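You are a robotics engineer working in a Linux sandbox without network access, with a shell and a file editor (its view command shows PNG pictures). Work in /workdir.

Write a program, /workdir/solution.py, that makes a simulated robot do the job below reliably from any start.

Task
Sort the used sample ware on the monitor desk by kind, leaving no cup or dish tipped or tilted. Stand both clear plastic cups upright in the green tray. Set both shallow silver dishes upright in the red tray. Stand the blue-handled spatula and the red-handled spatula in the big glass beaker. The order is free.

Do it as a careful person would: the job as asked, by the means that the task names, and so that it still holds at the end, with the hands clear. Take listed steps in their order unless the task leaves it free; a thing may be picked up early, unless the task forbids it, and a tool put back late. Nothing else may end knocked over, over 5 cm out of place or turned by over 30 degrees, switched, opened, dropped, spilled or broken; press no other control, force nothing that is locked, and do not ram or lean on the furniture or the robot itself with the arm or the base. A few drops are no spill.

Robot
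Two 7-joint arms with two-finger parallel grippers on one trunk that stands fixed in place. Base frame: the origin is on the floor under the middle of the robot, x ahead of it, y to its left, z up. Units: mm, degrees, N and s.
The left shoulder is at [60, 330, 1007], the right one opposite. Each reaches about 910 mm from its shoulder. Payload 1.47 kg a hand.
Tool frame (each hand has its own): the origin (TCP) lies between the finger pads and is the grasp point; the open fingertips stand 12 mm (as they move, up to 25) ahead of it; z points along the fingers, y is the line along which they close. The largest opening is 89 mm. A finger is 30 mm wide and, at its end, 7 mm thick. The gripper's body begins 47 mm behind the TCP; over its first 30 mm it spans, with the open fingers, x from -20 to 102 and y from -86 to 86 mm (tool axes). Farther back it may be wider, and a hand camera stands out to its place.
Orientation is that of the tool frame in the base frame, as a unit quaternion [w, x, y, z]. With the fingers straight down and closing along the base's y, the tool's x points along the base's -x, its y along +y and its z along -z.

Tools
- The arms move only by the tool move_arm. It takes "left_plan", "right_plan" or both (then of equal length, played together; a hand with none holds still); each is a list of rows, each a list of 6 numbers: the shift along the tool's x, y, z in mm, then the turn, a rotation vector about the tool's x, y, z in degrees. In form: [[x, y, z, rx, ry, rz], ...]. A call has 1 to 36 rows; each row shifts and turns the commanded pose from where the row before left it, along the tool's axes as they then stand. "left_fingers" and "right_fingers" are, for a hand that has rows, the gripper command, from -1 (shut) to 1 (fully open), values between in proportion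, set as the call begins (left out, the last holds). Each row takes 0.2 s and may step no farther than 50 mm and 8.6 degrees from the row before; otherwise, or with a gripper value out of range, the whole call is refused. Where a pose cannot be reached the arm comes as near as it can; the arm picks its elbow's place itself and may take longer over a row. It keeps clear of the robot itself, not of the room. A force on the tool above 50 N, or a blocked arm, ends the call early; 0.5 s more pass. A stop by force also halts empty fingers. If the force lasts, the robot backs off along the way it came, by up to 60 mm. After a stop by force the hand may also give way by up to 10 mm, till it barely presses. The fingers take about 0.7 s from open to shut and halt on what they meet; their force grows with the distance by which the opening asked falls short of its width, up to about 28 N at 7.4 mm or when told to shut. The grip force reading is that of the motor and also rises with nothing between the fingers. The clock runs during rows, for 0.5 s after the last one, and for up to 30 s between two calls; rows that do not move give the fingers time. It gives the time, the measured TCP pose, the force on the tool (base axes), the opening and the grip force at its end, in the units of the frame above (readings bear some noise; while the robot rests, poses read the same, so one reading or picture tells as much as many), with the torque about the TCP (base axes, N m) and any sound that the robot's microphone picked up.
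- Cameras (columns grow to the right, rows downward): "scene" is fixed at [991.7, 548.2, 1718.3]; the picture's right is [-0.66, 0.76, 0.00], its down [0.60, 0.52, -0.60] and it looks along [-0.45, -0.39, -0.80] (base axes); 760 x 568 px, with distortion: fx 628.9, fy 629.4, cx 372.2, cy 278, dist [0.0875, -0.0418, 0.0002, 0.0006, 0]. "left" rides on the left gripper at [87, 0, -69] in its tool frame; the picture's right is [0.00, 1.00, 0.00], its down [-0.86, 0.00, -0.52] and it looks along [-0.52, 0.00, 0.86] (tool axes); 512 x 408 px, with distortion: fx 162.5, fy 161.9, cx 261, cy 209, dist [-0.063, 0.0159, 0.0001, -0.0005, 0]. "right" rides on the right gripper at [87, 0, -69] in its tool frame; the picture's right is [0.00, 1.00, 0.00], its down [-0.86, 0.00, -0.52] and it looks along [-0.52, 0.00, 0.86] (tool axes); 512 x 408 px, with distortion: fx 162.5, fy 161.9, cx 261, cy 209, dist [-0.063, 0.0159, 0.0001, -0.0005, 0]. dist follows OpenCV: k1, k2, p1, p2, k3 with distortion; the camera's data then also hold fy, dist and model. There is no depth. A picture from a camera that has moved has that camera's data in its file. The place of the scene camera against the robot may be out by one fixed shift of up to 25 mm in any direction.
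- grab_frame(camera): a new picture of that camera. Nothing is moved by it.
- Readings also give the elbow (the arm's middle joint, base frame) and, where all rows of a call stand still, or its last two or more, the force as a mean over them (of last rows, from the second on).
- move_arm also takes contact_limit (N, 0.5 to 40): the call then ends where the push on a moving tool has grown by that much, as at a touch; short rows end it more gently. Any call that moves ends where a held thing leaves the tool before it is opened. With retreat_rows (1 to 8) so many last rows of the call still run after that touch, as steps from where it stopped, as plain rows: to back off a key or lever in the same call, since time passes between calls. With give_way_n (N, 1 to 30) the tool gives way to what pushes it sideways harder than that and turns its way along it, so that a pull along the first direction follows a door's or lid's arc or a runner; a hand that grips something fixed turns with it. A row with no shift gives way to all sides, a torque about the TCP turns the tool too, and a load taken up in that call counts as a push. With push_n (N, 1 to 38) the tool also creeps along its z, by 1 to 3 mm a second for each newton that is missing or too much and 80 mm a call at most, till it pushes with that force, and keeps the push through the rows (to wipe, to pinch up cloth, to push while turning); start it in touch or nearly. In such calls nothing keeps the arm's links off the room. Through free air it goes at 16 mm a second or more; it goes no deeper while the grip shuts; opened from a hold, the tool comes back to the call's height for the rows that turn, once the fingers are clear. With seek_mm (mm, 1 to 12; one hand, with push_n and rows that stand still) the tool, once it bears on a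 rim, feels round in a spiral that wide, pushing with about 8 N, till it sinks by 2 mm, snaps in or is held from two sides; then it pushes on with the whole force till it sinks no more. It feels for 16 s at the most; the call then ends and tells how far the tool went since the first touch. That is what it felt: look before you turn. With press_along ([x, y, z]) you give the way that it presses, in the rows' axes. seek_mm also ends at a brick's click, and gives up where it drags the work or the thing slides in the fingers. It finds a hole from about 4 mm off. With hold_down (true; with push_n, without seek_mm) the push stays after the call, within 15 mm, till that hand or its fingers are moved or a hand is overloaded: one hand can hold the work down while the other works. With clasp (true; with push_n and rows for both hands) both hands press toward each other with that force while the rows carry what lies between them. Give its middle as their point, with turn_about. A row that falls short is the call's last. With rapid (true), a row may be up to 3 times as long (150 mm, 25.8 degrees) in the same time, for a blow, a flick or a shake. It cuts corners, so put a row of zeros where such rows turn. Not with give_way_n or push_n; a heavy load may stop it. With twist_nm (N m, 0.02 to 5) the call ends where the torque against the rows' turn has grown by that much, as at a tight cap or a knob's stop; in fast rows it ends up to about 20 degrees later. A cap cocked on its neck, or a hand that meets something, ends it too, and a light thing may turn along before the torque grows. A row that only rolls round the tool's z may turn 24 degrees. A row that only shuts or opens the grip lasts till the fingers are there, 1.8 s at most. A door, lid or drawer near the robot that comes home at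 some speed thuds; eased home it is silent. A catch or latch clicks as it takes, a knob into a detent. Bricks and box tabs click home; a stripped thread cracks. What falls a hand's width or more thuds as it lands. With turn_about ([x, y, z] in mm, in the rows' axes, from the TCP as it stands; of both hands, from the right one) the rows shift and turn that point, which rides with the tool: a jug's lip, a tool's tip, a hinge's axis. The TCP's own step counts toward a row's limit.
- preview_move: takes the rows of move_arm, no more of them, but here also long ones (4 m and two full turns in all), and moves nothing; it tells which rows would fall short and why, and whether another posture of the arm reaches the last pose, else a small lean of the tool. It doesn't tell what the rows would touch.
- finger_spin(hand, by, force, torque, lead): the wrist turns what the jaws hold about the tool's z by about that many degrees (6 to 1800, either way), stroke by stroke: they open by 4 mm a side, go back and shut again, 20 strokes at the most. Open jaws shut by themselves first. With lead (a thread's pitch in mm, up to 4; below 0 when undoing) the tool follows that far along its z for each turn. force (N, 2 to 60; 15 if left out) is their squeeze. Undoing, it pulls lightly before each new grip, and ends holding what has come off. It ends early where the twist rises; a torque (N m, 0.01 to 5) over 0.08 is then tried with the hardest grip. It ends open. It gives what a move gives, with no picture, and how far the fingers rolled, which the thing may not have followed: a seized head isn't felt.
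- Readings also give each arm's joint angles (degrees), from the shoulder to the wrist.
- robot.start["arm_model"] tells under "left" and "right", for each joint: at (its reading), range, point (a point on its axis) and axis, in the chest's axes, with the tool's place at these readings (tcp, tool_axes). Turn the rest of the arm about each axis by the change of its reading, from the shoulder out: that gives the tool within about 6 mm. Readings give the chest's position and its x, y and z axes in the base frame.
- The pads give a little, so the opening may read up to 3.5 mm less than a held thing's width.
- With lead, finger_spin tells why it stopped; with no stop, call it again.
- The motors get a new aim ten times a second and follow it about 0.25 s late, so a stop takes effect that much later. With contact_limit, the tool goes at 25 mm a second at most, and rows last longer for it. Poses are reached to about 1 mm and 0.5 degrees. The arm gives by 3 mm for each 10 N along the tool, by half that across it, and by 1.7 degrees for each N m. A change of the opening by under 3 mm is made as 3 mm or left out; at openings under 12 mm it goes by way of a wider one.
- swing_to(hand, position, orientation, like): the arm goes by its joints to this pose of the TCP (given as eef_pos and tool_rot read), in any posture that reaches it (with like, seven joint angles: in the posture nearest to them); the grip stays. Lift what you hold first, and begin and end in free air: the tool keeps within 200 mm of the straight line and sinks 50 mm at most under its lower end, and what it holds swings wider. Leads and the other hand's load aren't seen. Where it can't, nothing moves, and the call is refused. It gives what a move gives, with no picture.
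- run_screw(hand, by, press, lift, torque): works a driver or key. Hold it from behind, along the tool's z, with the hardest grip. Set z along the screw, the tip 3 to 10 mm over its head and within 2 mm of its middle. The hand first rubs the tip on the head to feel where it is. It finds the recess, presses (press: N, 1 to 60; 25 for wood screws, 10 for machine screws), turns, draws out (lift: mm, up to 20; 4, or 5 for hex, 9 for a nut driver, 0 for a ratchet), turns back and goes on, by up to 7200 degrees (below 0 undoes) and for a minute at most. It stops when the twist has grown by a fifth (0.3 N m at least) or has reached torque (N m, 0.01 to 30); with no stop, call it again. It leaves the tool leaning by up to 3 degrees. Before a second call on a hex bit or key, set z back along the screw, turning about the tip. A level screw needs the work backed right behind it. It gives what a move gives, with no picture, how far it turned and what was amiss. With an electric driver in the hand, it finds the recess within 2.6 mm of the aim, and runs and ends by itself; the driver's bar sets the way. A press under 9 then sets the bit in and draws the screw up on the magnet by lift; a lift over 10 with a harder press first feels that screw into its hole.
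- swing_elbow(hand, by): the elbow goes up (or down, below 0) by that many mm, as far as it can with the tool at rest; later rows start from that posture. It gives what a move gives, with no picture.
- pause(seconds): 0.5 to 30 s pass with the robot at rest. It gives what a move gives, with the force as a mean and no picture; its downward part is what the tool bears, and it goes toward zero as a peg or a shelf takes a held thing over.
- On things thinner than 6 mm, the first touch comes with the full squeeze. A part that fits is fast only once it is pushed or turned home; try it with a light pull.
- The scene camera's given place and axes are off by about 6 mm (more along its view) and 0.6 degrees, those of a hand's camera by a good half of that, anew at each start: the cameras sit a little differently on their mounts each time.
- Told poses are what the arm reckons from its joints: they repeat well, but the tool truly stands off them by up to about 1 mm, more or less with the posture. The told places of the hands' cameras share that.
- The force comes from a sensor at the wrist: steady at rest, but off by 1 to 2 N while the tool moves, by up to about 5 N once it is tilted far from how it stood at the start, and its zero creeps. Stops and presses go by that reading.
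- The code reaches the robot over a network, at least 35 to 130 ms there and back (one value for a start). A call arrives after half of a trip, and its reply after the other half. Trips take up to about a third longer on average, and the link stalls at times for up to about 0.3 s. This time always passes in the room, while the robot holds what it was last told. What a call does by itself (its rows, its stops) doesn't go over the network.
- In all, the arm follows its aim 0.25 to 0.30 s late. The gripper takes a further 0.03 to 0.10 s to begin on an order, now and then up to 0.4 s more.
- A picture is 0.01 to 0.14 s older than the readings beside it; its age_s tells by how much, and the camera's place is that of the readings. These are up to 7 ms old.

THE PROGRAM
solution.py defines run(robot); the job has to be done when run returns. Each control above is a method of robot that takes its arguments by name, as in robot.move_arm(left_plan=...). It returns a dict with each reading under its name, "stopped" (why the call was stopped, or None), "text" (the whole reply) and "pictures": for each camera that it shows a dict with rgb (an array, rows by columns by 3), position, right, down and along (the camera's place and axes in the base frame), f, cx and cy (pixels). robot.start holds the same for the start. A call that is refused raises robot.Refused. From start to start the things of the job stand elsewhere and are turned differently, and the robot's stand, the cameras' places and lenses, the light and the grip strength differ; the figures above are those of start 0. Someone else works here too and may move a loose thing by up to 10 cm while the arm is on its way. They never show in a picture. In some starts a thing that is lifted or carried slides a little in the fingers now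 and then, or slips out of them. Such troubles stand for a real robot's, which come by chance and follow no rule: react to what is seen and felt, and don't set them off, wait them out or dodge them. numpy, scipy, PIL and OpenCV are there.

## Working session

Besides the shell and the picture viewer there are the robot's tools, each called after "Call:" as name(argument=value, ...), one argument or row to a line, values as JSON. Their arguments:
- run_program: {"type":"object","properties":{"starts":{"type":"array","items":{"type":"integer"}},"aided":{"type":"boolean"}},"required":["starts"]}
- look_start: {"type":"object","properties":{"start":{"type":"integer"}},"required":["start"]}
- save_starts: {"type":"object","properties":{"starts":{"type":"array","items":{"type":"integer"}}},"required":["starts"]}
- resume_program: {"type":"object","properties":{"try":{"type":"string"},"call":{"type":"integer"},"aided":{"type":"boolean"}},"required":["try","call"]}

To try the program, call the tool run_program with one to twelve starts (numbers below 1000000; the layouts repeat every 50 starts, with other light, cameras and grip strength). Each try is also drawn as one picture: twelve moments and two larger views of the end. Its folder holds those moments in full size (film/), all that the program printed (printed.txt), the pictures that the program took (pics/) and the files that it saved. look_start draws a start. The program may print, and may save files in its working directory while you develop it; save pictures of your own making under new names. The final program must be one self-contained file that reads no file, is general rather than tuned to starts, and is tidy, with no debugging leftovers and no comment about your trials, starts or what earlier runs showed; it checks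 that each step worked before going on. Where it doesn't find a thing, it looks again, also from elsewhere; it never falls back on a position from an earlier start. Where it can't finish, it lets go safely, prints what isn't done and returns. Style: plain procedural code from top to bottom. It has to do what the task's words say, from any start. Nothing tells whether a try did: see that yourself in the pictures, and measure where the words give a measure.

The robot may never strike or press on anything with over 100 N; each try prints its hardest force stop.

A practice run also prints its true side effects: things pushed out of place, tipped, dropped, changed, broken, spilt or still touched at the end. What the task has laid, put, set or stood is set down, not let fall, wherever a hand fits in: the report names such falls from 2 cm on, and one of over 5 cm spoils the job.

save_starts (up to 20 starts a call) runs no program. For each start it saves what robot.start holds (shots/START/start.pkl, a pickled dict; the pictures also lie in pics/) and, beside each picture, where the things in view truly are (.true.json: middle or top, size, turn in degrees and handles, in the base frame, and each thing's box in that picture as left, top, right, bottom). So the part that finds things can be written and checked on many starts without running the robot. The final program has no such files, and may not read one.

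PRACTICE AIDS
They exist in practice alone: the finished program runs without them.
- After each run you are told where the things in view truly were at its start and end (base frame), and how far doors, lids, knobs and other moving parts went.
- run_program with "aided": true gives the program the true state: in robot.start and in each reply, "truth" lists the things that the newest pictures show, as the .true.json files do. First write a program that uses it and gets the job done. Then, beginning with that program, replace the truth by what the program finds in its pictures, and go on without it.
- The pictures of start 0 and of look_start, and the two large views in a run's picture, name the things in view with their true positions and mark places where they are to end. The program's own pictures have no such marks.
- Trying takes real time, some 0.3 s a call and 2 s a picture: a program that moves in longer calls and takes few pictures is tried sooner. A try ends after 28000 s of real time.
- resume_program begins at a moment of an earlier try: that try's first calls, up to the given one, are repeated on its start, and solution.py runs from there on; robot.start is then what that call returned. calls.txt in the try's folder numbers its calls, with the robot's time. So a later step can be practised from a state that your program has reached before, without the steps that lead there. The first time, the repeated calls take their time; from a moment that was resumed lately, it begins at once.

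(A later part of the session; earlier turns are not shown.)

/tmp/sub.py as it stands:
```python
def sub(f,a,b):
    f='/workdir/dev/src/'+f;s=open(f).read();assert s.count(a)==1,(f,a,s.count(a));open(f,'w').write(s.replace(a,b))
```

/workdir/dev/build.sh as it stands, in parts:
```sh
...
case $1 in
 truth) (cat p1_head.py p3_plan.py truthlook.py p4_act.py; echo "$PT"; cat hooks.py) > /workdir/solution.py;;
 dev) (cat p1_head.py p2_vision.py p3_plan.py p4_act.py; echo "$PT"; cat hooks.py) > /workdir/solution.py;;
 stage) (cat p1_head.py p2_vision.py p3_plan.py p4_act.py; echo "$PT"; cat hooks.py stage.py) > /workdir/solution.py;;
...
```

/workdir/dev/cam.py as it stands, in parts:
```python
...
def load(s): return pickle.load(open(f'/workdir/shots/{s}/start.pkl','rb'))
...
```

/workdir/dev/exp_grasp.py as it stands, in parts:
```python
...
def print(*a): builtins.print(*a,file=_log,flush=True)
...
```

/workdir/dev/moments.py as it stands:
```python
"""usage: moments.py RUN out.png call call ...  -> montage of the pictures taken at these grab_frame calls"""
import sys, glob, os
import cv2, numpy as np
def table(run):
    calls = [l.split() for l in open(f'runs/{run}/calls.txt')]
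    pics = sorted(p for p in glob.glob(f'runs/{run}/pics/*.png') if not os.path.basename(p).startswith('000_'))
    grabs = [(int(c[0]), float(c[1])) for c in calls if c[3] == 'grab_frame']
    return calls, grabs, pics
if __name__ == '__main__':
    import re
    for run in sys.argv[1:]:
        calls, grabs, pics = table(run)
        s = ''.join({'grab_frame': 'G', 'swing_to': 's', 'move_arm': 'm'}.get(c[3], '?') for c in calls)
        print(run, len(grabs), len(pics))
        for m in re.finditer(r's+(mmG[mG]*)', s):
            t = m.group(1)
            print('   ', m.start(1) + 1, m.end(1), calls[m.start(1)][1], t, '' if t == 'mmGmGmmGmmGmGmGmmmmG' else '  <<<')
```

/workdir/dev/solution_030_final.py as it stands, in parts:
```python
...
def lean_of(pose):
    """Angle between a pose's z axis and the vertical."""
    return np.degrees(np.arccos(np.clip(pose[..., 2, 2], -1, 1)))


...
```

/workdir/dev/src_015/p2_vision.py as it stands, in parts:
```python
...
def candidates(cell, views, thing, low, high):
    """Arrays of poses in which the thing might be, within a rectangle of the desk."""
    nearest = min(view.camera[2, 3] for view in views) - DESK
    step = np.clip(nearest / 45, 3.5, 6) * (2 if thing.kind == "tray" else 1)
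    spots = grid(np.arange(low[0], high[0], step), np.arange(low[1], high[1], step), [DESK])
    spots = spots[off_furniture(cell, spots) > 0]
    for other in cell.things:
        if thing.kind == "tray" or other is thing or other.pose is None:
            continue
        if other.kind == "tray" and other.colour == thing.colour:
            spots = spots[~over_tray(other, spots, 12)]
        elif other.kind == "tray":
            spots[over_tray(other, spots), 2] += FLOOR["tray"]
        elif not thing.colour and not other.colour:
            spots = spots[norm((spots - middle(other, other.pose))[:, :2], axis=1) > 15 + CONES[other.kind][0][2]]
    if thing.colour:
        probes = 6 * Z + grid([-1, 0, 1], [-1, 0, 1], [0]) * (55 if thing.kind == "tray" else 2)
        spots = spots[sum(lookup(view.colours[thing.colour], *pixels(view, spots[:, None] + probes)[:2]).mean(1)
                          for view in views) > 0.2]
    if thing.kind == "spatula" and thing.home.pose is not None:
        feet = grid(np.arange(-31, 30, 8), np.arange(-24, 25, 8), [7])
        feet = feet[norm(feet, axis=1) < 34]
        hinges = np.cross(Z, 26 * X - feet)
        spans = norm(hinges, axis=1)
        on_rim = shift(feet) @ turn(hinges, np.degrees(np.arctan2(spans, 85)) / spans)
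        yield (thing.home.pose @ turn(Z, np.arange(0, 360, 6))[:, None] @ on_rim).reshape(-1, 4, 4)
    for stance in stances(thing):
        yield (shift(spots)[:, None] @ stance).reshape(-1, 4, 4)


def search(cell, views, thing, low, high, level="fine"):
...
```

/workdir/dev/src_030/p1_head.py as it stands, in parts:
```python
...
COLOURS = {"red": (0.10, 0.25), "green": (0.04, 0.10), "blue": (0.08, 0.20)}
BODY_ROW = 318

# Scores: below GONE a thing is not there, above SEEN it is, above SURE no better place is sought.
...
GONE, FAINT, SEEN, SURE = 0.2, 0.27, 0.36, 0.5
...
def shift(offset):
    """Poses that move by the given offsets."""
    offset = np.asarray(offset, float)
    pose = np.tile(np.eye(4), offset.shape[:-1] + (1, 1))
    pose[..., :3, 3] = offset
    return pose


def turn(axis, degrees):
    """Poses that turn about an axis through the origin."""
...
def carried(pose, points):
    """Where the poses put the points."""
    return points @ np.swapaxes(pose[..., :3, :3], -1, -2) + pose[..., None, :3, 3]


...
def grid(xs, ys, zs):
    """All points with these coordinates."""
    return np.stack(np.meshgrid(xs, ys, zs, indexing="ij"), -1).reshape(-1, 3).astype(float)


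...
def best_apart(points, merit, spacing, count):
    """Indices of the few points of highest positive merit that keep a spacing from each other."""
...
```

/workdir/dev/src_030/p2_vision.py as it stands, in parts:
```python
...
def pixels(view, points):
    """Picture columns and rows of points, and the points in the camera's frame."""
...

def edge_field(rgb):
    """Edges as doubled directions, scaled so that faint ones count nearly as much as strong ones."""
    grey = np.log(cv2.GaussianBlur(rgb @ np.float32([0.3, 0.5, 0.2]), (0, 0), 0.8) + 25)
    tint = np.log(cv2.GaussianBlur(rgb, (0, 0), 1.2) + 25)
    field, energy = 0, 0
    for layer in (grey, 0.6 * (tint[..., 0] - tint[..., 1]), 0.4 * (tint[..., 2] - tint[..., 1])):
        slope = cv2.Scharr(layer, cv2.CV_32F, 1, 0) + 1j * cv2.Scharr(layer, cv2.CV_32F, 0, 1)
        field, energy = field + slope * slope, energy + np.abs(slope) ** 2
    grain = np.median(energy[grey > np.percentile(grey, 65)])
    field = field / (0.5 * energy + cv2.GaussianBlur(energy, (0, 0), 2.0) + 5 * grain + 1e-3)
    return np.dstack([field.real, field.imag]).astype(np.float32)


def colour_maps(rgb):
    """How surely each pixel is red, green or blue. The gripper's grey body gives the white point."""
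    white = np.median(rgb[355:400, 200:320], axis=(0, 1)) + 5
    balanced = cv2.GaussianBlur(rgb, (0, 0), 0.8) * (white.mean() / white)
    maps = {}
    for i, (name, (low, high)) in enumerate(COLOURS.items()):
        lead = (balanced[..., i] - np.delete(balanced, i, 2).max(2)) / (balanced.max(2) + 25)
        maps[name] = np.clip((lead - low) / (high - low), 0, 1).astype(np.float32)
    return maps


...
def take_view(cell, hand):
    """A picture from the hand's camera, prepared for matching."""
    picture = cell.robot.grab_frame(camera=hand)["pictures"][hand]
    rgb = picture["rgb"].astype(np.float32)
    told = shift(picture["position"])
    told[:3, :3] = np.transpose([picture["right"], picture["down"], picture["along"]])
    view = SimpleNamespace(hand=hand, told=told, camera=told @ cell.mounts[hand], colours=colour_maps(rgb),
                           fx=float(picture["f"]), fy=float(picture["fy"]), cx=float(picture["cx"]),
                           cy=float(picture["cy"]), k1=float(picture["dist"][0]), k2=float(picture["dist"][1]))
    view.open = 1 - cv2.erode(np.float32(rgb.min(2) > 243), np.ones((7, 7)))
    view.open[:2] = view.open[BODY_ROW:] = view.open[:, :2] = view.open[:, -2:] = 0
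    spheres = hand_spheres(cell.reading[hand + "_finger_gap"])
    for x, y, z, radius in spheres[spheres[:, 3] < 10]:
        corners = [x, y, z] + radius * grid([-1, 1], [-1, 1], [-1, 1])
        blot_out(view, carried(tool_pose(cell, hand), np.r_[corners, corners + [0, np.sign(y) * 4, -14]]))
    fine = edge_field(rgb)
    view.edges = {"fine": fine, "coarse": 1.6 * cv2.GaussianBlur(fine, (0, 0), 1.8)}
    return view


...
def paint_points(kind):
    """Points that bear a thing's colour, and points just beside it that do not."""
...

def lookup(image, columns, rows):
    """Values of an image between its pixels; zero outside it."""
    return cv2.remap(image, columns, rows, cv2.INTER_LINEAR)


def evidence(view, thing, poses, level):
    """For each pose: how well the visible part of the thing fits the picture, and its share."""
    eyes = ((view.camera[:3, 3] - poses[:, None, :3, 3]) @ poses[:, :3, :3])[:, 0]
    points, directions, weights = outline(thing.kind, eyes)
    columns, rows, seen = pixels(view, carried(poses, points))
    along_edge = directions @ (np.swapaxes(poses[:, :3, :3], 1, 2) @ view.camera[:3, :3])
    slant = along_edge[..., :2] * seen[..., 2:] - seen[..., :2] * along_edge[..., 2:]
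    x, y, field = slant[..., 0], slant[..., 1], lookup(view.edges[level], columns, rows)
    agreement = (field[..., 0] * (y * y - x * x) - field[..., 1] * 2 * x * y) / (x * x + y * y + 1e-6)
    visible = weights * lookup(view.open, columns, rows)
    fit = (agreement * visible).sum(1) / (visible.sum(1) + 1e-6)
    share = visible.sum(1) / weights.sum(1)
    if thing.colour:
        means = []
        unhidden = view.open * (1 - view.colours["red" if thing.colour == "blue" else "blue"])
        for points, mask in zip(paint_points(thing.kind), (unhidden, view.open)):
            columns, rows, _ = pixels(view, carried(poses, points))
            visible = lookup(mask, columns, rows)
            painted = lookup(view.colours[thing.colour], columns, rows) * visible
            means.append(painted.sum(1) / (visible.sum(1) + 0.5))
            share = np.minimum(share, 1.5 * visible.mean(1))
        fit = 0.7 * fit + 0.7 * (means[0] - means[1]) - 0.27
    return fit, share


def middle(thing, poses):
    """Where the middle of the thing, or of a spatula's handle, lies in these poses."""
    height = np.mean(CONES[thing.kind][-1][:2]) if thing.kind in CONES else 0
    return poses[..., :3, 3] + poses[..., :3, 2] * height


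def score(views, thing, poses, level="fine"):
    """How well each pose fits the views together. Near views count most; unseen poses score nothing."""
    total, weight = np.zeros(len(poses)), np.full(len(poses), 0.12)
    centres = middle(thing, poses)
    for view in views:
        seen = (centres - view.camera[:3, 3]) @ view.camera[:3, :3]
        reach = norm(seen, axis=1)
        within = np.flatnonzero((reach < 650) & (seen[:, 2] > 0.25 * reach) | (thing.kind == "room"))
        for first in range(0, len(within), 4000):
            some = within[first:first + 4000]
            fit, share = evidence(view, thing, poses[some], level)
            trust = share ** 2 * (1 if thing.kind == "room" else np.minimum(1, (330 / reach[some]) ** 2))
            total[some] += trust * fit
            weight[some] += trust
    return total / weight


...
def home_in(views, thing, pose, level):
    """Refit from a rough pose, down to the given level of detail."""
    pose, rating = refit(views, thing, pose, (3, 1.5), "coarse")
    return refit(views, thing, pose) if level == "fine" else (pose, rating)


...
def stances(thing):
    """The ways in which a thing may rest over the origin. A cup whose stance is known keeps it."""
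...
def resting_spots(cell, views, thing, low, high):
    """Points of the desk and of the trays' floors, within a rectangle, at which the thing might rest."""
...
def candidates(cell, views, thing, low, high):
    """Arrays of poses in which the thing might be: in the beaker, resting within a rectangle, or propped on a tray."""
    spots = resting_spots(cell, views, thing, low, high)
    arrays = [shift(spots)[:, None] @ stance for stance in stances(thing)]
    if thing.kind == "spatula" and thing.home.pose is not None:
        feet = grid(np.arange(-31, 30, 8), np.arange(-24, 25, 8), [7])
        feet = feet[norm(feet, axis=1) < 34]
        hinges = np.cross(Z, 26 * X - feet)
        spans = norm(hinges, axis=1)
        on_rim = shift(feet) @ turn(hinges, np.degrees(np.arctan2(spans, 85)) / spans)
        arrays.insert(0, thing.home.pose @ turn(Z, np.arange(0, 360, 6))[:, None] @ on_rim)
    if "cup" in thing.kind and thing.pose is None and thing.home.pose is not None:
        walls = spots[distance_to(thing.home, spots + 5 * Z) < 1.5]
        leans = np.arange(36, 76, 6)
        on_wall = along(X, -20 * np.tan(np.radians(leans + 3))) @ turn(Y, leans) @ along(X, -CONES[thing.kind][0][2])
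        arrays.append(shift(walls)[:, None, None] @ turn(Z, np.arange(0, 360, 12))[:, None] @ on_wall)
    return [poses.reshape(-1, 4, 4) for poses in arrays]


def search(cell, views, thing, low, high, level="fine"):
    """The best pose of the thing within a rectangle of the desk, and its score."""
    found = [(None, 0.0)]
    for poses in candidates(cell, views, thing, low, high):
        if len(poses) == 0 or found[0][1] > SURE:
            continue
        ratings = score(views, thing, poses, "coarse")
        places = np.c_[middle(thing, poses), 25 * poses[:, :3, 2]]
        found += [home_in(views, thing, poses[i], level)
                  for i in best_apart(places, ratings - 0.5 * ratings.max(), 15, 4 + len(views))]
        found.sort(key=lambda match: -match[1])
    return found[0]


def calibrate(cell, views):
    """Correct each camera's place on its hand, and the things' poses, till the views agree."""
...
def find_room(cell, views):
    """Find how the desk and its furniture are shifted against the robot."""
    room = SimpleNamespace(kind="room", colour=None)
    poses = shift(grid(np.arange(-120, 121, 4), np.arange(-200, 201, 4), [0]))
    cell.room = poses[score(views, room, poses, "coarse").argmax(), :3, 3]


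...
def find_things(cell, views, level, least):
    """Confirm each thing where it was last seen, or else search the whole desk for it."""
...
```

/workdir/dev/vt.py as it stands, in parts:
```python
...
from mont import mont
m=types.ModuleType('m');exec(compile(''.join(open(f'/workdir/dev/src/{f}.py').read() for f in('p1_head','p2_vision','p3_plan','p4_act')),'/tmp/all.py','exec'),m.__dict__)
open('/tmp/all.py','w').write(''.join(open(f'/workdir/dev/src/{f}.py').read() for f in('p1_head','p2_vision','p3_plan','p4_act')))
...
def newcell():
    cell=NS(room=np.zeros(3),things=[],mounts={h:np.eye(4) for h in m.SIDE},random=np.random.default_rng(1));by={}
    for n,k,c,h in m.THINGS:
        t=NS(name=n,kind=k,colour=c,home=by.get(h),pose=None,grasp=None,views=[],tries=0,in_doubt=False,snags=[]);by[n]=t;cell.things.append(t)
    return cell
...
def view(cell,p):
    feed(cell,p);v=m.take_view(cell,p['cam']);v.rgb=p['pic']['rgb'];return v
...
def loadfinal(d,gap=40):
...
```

```bash
cd /workdir; ls -la runs/031_start430; cat runs/031_start430/printed.txt; tail -40 runs/031_start430/calls.txt; python3 dev/moments.py $(for s in $(seq 428 439); do echo 031_start$s; done) | awk '/^031/||/<<</'; free -m
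```

```text
total 1364
drwxr-xr-x   4 agent agent    4096 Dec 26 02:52 .
drwxr-xr-x 183 agent agent    4096 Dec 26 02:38 ..
-rw-r--r--   1 agent agent    2982 Jan  1  1970 calls.txt
drwxr-xr-x   2 agent agent    4096 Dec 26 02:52 film
-rw-r--r--   1 agent agent 1310902 Jan  1  1970 film.png
drwxr-xr-x   2 agent agent    4096 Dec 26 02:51 pics
-rw-r--r--   1 agent agent       0 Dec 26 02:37 printed.txt
-rw-r--r--   1 agent agent   60566 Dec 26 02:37 solution.py
106 190.3 s swing_to
107 192.4 s swing_to
108 194.2 s swing_to
109 194.2 s grab_frame
110 195.9 s swing_to
111 195.9 s grab_frame
112 197.8 s swing_to
113 199.4 s swing_to
114 199.4 s grab_frame
115 203.1 s swing_to
116 203.1 s grab_frame
117 205.7 s swing_to
118 205.7 s grab_frame
119 218.2 s swing_to
120 219.6 s swing_to
121 220.9 s move_arm
122 221.7 s move_arm
123 221.8 s grab_frame
124 223.2 s move_arm
125 223.2 s grab_frame
126 225.0 s move_arm
127 227.3 s move_arm
128 227.4 s grab_frame
129 230.3 s move_arm
130 231.5 s move_arm
131 231.5 s grab_frame
132 236.5 s move_arm
133 236.5 s grab_frame
134 237.2 s grab_frame
135 241.9 s move_arm
136 242.0 s grab_frame
137 243.3 s move_arm
138 246.7 s move_arm
139 248.1 s move_arm
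140 249.9 s move_arm
141 249.9 s grab_frame
142 262.3 s swing_to
143 263.7 s move_arm
144 264.5 s move_arm
145 264.6 s grab_frame
031_start428 75 75
    29 49 75.5 mmGmGmmGmmGmmGmGmmmmG   <<<
    95 100 192.6 mmGmGm   <<<
    102 105 211.2 mmGm   <<<
031_start429 75 75
    72 77 150.2 mmGmGm   <<<
    102 105 210.7 mmGm   <<<
031_start430 48 48
    73 89 147.5 mmGmGmmGmmGmGmmmG   <<<
    121 141 220.9 mmGmGmmGmmGmGGmGmmmmG   <<<
    143 145 263.7 mmG   <<<
031_start431 61 61
031_start432 61 61
031_start433 61 61
031_start434 83 83
    73 78 160.9 mmGmGm   <<<
    80 83 176.2 mmGm   <<<
    158 180 329.6 mmGmGmmGmmGmGGmGmGmmmmG   <<<
031_start435 72 72
031_start436 85 85
    170 184 324.1 mmGmGmmGmmGmmmG   <<<
031_start437 61 61
031_start438 61 61
031_start439 154 154
    28 44 74.6 mmGmGmmGmmGmGmmmG   <<<
    99 113 235.7 mmGmGmmGmmGmmmG   <<<
    189 194 415.4 mmGmGm   <<<
    196 199 442.5 mmGm   <<<
    305 319 644.1 mmGmGmmGmmGmmmG   <<<
    349 366 739.2 mmGmGmmGmmGmGmmmmG   <<<
    399 421 830.4 mmGmGmmGmmGmGGmGmGmmmmG   <<<
               total        used        free      shared  buff/cache   available
Mem:            3984         370        3540          13         311        3614
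Swap:              0           0           0
```

View /workdir/runs/031_start430/film.png

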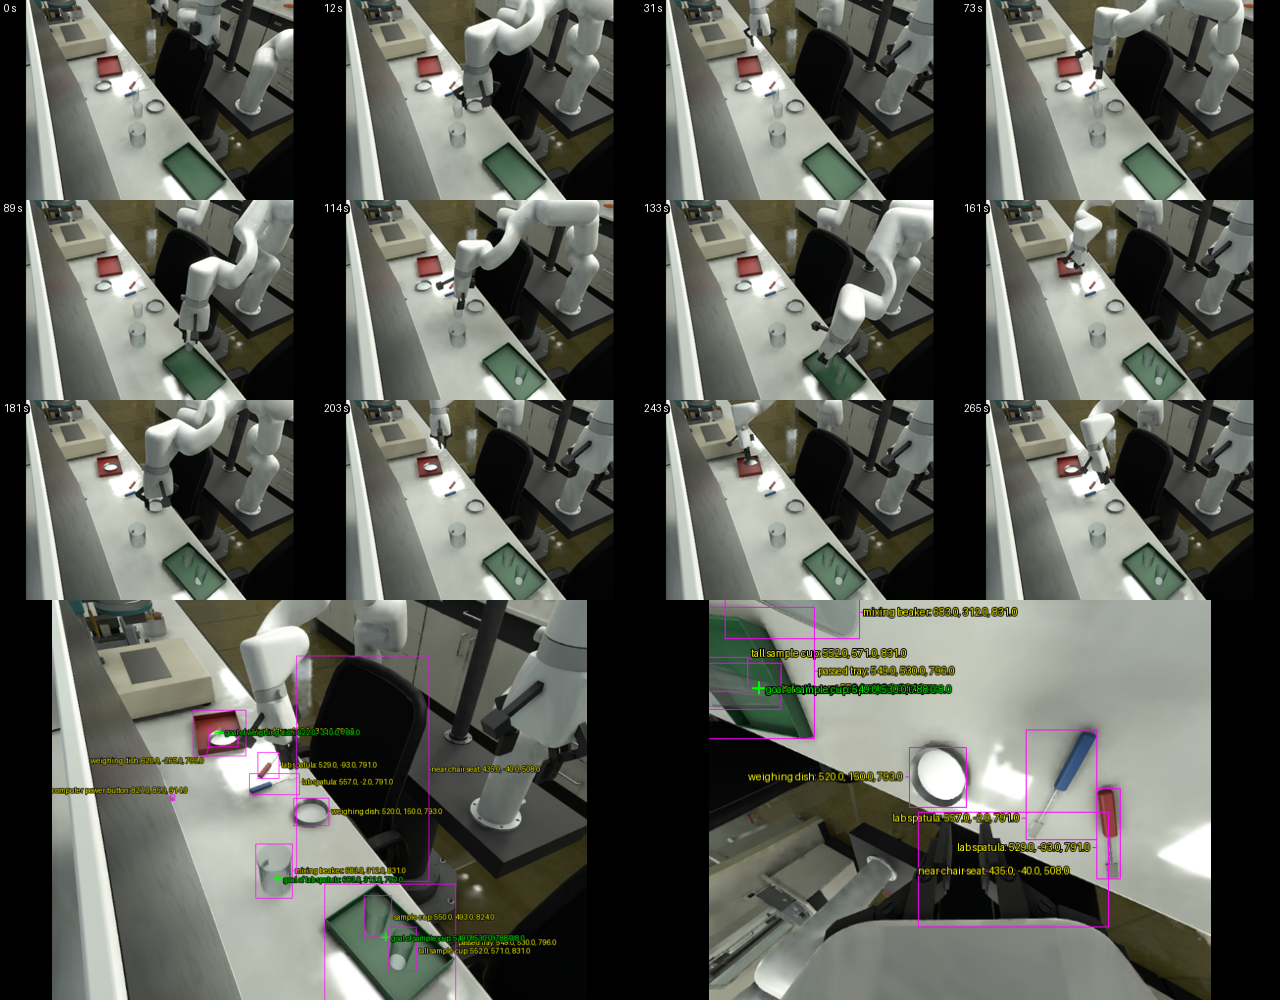

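View /workdir/runs/031_start439/film.png

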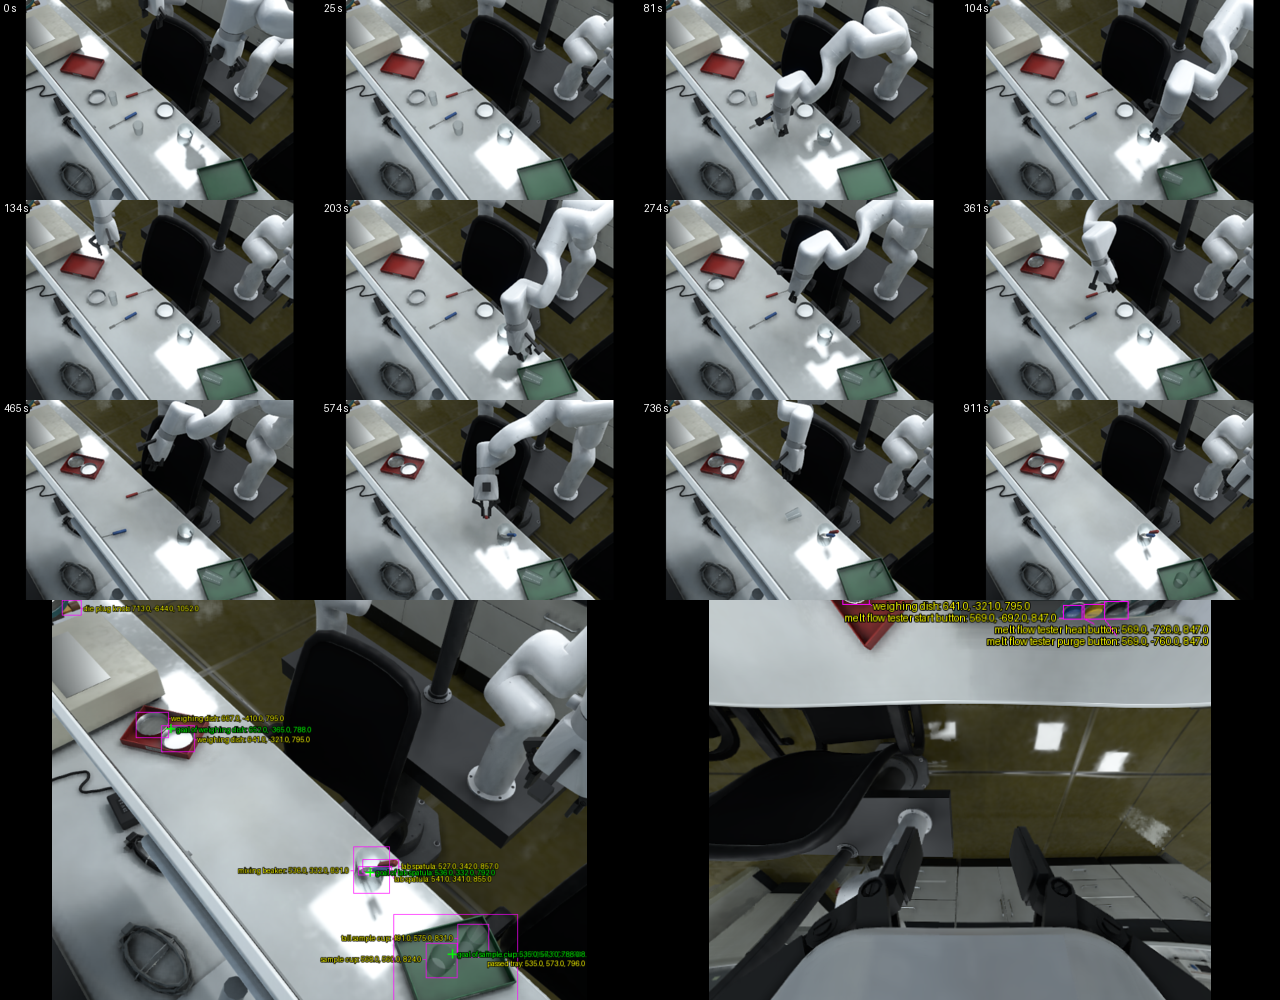

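```bash
cd /workdir; python3 - <<'E'
exec(open('/tmp/sub.py').read())
sub('p1_head.py','''BODY_ROW = 318
''','''# The picture row from which the gripper's body hides the desk, and the whole number that stands for 1 in a map.
BODY_ROW = 318
MAP_UNIT = 10000
''')
sub('p2_vision.py','''def edge_field(rgb):''','''def packed(image):
    """An image as a compact map: its part above the gripper's body, in whole numbers."""
    return np.int16(np.rint(image[:BODY_ROW] * MAP_UNIT))


def lookup(image, columns, rows):
    """Values of a map between its pixels; zero outside it."""
    return cv2.remap(image, columns, rows, cv2.INTER_LINEAR) / np.float32(MAP_UNIT)


def edge_field(rgb):''')
sub('p2_vision.py','''def lookup(image, columns, rows):
    """Values of an image between its pixels; zero outside it."""
    return cv2.remap(image, columns, rows, cv2.INTER_LINEAR)


''','')
sub('p2_vision.py','''maps[name] = np.clip((lead - low) / (high - low), 0, 1).astype(np.float32)''','''maps[name] = packed(np.clip((lead - low) / (high - low), 0, 1))''')
sub('p2_vision.py','''    view.open = 1 - cv2.erode(np.float32(rgb.min(2) > 243), np.ones((7, 7)))
    view.open[:2] = view.open[BODY_ROW:] = view.open[:, :2] = view.open[:, -2:] = 0''','''    view.open = packed(1 - cv2.erode(np.float32(rgb.min(2) > 243), np.ones((7, 7))))
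    view.open[:2] = view.open[-1:] = view.open[:, :2] = view.open[:, -2:] = 0''')
sub('p2_vision.py','''{"fine": fine, "coarse": 1.6 * cv2.GaussianBlur(fine, (0, 0), 1.8)}''','''{"fine": packed(fine), "coarse": packed(1.6 * cv2.GaussianBlur(fine, (0, 0), 1.8))}''')
sub('p2_vision.py','''        means = []
        unhidden = view.open * (1 - view.colours["red" if thing.colour == "blue" else "blue"])
        for points, mask in zip(paint_points(thing.kind), (unhidden, view.open)):
            columns, rows, _ = pixels(view, carried(poses, points))
            visible = lookup(mask, columns, rows)
''','''        means, other_handle = [], view.colours["red" if thing.colour == "blue" else "blue"]
        for points, hides in zip(paint_points(thing.kind), (1, 0)):
            columns, rows, _ = pixels(view, carried(poses, points))
            visible = lookup(view.open, columns, rows) * (1 - hides * lookup(other_handle, columns, rows))
''')
sub('p2_vision.py','''        for first in range(0, len(within), 4000):
            some = within[first:first + 4000]''','''        for first in range(0, len(within), 1000):
            some = within[first:first + 1000]''')
sub('p2_vision.py','''    spots = resting_spots(cell, views, thing, low, high)
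    arrays = [shift(spots)[:, None] @ stance for stance in stances(thing)]
    if thing.kind''','''    if thing.kind''')
sub('p2_vision.py','''        arrays.insert(0, thing.home.pose @ turn(Z, np.arange(0, 360, 6))[:, None] @ on_rim)
''','''        yield (thing.home.pose @ turn(Z, np.arange(0, 360, 6))[:, None] @ on_rim).reshape(-1, 4, 4)
    spots = resting_spots(cell, views, thing, low, high)
    for stance in stances(thing):
        yield (np.float32(shift(spots))[:, None] @ np.float32(stance)).reshape(-1, 4, 4)
''')
sub('p2_vision.py','''        arrays.append(shift(walls)[:, None, None] @ turn(Z, np.arange(0, 360, 12))[:, None] @ on_wall)
    return [poses.reshape(-1, 4, 4) for poses in arrays]
''','''        yield (shift(walls)[:, None, None] @ turn(Z, np.arange(0, 360, 12))[:, None] @ on_wall).reshape(-1, 4, 4)
''')
sub('p2_vision.py','''        if len(poses) == 0 or found[0][1] > SURE:
            continue
''','''        if len(poses) == 0:
            continue
''')
sub('p2_vision.py','''        found += [home_in(views, thing, poses[i], level)
                  for i in best_apart(places, ratings - 0.5 * ratings.max(), 15, 4 + len(views))]
        found.sort(key=lambda match: -match[1])
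''','''        found += [home_in(views, thing, np.float64(poses[i]), level)
                  for i in best_apart(places, ratings - 0.5 * ratings.max(), 15, 4 + len(views))]
        found.sort(key=lambda match: -match[1])
        if found[0][1] > SURE:
            break
''')
sub('p2_vision.py','''    poses = shift(grid(np.arange(-120, 121, 4)''','''    poses = shift(grid(np.arange(-120, 121, 4)''')
E
grep -n "view.open\|\.colours\|\.edges" dev/src/p*.py; OMP_NUM_THREADS=1 python3 /tmp/mem.py
```

```text
dev/src/p2_vision.py:51:    cv2.fillConvexPoly(view.open, hull, 0)
dev/src/p2_vision.py:52:    cv2.polylines(view.open, [hull], True, 0, 5)
dev/src/p2_vision.py:64:    view.open = packed(1 - cv2.erode(np.float32(rgb.min(2) > 243), np.ones((7, 7))))
dev/src/p2_vision.py:65:    view.open[:2] = view.open[-1:] = view.open[:, :2] = view.open[:, -2:] = 0
dev/src/p2_vision.py:71:    view.edges = {"fine": packed(fine), "coarse": packed(1.6 * cv2.GaussianBlur(fine, (0, 0), 1.8))}
dev/src/p2_vision.py:126:    x, y, field = slant[..., 0], slant[..., 1], lookup(view.edges[level], columns, rows)
dev/src/p2_vision.py:128:    visible = weights * lookup(view.open, columns, rows)
dev/src/p2_vision.py:132:        means, other_handle = [], view.colours["red" if thing.colour == "blue" else "blue"]
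dev/src/p2_vision.py:135:            visible = lookup(view.open, columns, rows) * (1 - hides * lookup(other_handle, columns, rows))
dev/src/p2_vision.py:136:            painted = lookup(view.colours[thing.colour], columns, rows) * visible
dev/src/p2_vision.py:250:    painted = sum(lookup(view.colours[thing.colour], *pixels(view, probes)[:2]).mean(1) for view in views)
import                       now 77 peak 77  t 1
pictures loaded              now 110 peak 110  t 2
8 views                      now 142 peak 152  t 4
room                         now 144 peak 152  t 4
coarse                       now 146 peak 152  t 22
calib                        now 146 peak 152  t 25
fine                         now 146 peak 152  t 28
    green tray [550.2 531.5 785. ] 0.922
    red tray [ 621.5 -310.5  785. ] 0.885
    beaker [683.2 312.2 831. ] 0.693
    tall cup [587.   52.8 827.5] 0.742
    short cup [620.2 166.  821. ] 0.806
    first dish [ 708.6 -128.1  792.5] 0.47
    second dish [518.8 151.2 792.5] 0.657
    red spatula [560.6 -64.2 791. ] 0.689
    blue spatula [598.8   1.5 791. ] 0.69
plan tall cup                now 152 peak 171  t 40
plan short cup               now 149 peak 171  t 52
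plan first dish              now 144 peak 171  t 59
plan second dish             now 144 peak 171  t 65
plan red spatula             now 160 peak 173  t 75
plan blue spatula            now 160 peak 173  t 75
relay                        now 152 peak 173  t 84
11 views                     now 164 peak 173  t 85
0.7705235571616045
cup search                   now 164 peak 173  t 88
```

```bash
cd /workdir; python3 - <<'E'
exec(open('/tmp/sub.py').read())
sub('p2_vision.py','view.open[:2] = view.open[-1:] = view.open[:, :2]','view.open[:2] = view.open[:, :2]')
E
sed -i "s#open(f'/workdir/dev/src/{f}.py')#open(f'/workdir/dev/{os.environ.get(\"SRC\",\"src\")}/{f}.py')#g" dev/vt.py
cat > /tmp/cmp.py <<'E'
import sys,resource;sys.path.insert(0,'/workdir/dev')
from vt import *
out={}
for run,lo,hi in (('031_start439',45,72),('029_start242',64,88),('030_start325',164,192),('030_start323',107,135)):
    P=loadfinal(run,40);cell=newcell();V=[view(cell,p) for p in P[:8]]
    m.find_room(cell,V);m.find_things(cell,V,'coarse',m.SEEN);m.calibrate(cell,V);m.find_things(cell,V,'fine',m.SEEN)
    out[run,0]=[None if t.pose is None else np.r_[m.middle(t,t.pose),m.lean_of(t.pose)] for t in cell.things]
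    V=[view(cell,p) for p in P if lo<=p['call']<=hi][:11]
    for t in cell.things[3:]: t.pose=None
    m.find_things(cell,V,'fine',m.SEEN)
    out[run,1]=[None if t.pose is None else np.r_[m.middle(t,t.pose),m.lean_of(t.pose)] for t in cell.things]
    pickle.dump(out,open(f'/tmp/cmp_{os.environ.get("SRC","src")}.pkl','wb'))
r=resource.getrusage(0);print(os.environ.get('SRC'),'peak',r.ru_maxrss//1024,'user %.0f sys %.0f'%(r.ru_utime,r.ru_stime))
E
(SRC=src_030 OMP_NUM_THREADS=1 timeout 560 python3 /tmp/cmp.py) & (OMP_NUM_THREADS=1 timeout 560 python3 /tmp/cmp.py); wait
python3 - <<'E'
import pickle,numpy as np
np.set_printoptions(suppress=True,precision=0)
a,b=(pickle.load(open(f'/tmp/cmp_{s}.pkl','rb')) for s in('src_030','src'))
for k in a:
    if k in b: print(k,[('None' if x is None and y is None else 'DIFF' if x is None or y is None else round(float(np.abs(x-y).max()),1)) for x,y in zip(a[k],b[k])],[x for x in b[k][3:5]])
E
```

```text
None peak 366 user 350 sys 5
src_030 peak 522 user 380 sys 9
('031_start439', 0) [1.2, 0.0, 0.0, 0.0, 0.0, 0.0, 0.0, 0.0, 0.0] [array([665., -42., 828.,   0.]), array([670., 167., 821.,   0.])]
('031_start439', 1) [0.2, 0.0, 0.0, 0.0, 0.0, 0.0, 0.0, 0.0, 0.0] [array([665., -42., 828.,   0.]), array([573., 533., 810.,  86.])]
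('029_start242', 0) [0.0, 0.0, 0.0, 0.0, 0.0, 0.0, 0.0, 0.0, 0.0] [array([679., -29., 828.,   0.]), array([618.,  99., 821.,   0.])]
('029_start242', 1) [0.0, 0.0, 0.0, 0.0, 0.0, 0.0, 0.0, 0.0, 0.0] [array([672., 584., 830.,   0.]), array([665., 346., 807.,  86.])]
('030_start325', 0) [0.0, 0.0, 0.0, 0.0, 0.0, 0.0, 0.0, 0.0, 0.0] [array([632., -66., 828.,   0.]), array([674.,   8., 821.,   0.])]
('030_start325', 1) [0.0, 0.0, 0.0, 0.0, 0.0, 0.0, 0.0, 0.0, 0.0] [array([564., 337., 830.,   0.]), array([468., 325., 824.,   0.])]
('030_start323', 0) [0.2, 0.0, 0.0, 0.0, 0.0, 0.0, 0.0, 0.0, 0.0] [array([679., -86., 828.,   0.]), array([675., 125., 821.,   0.])]
('030_start323', 1) [0.2, 0.0, 0.0, 0.0, 0.0, 0.0, 0.0, 0.0, 0.0] [array([548., 466., 830.,   0.]), array([501., 407., 824.,   0.])]
```

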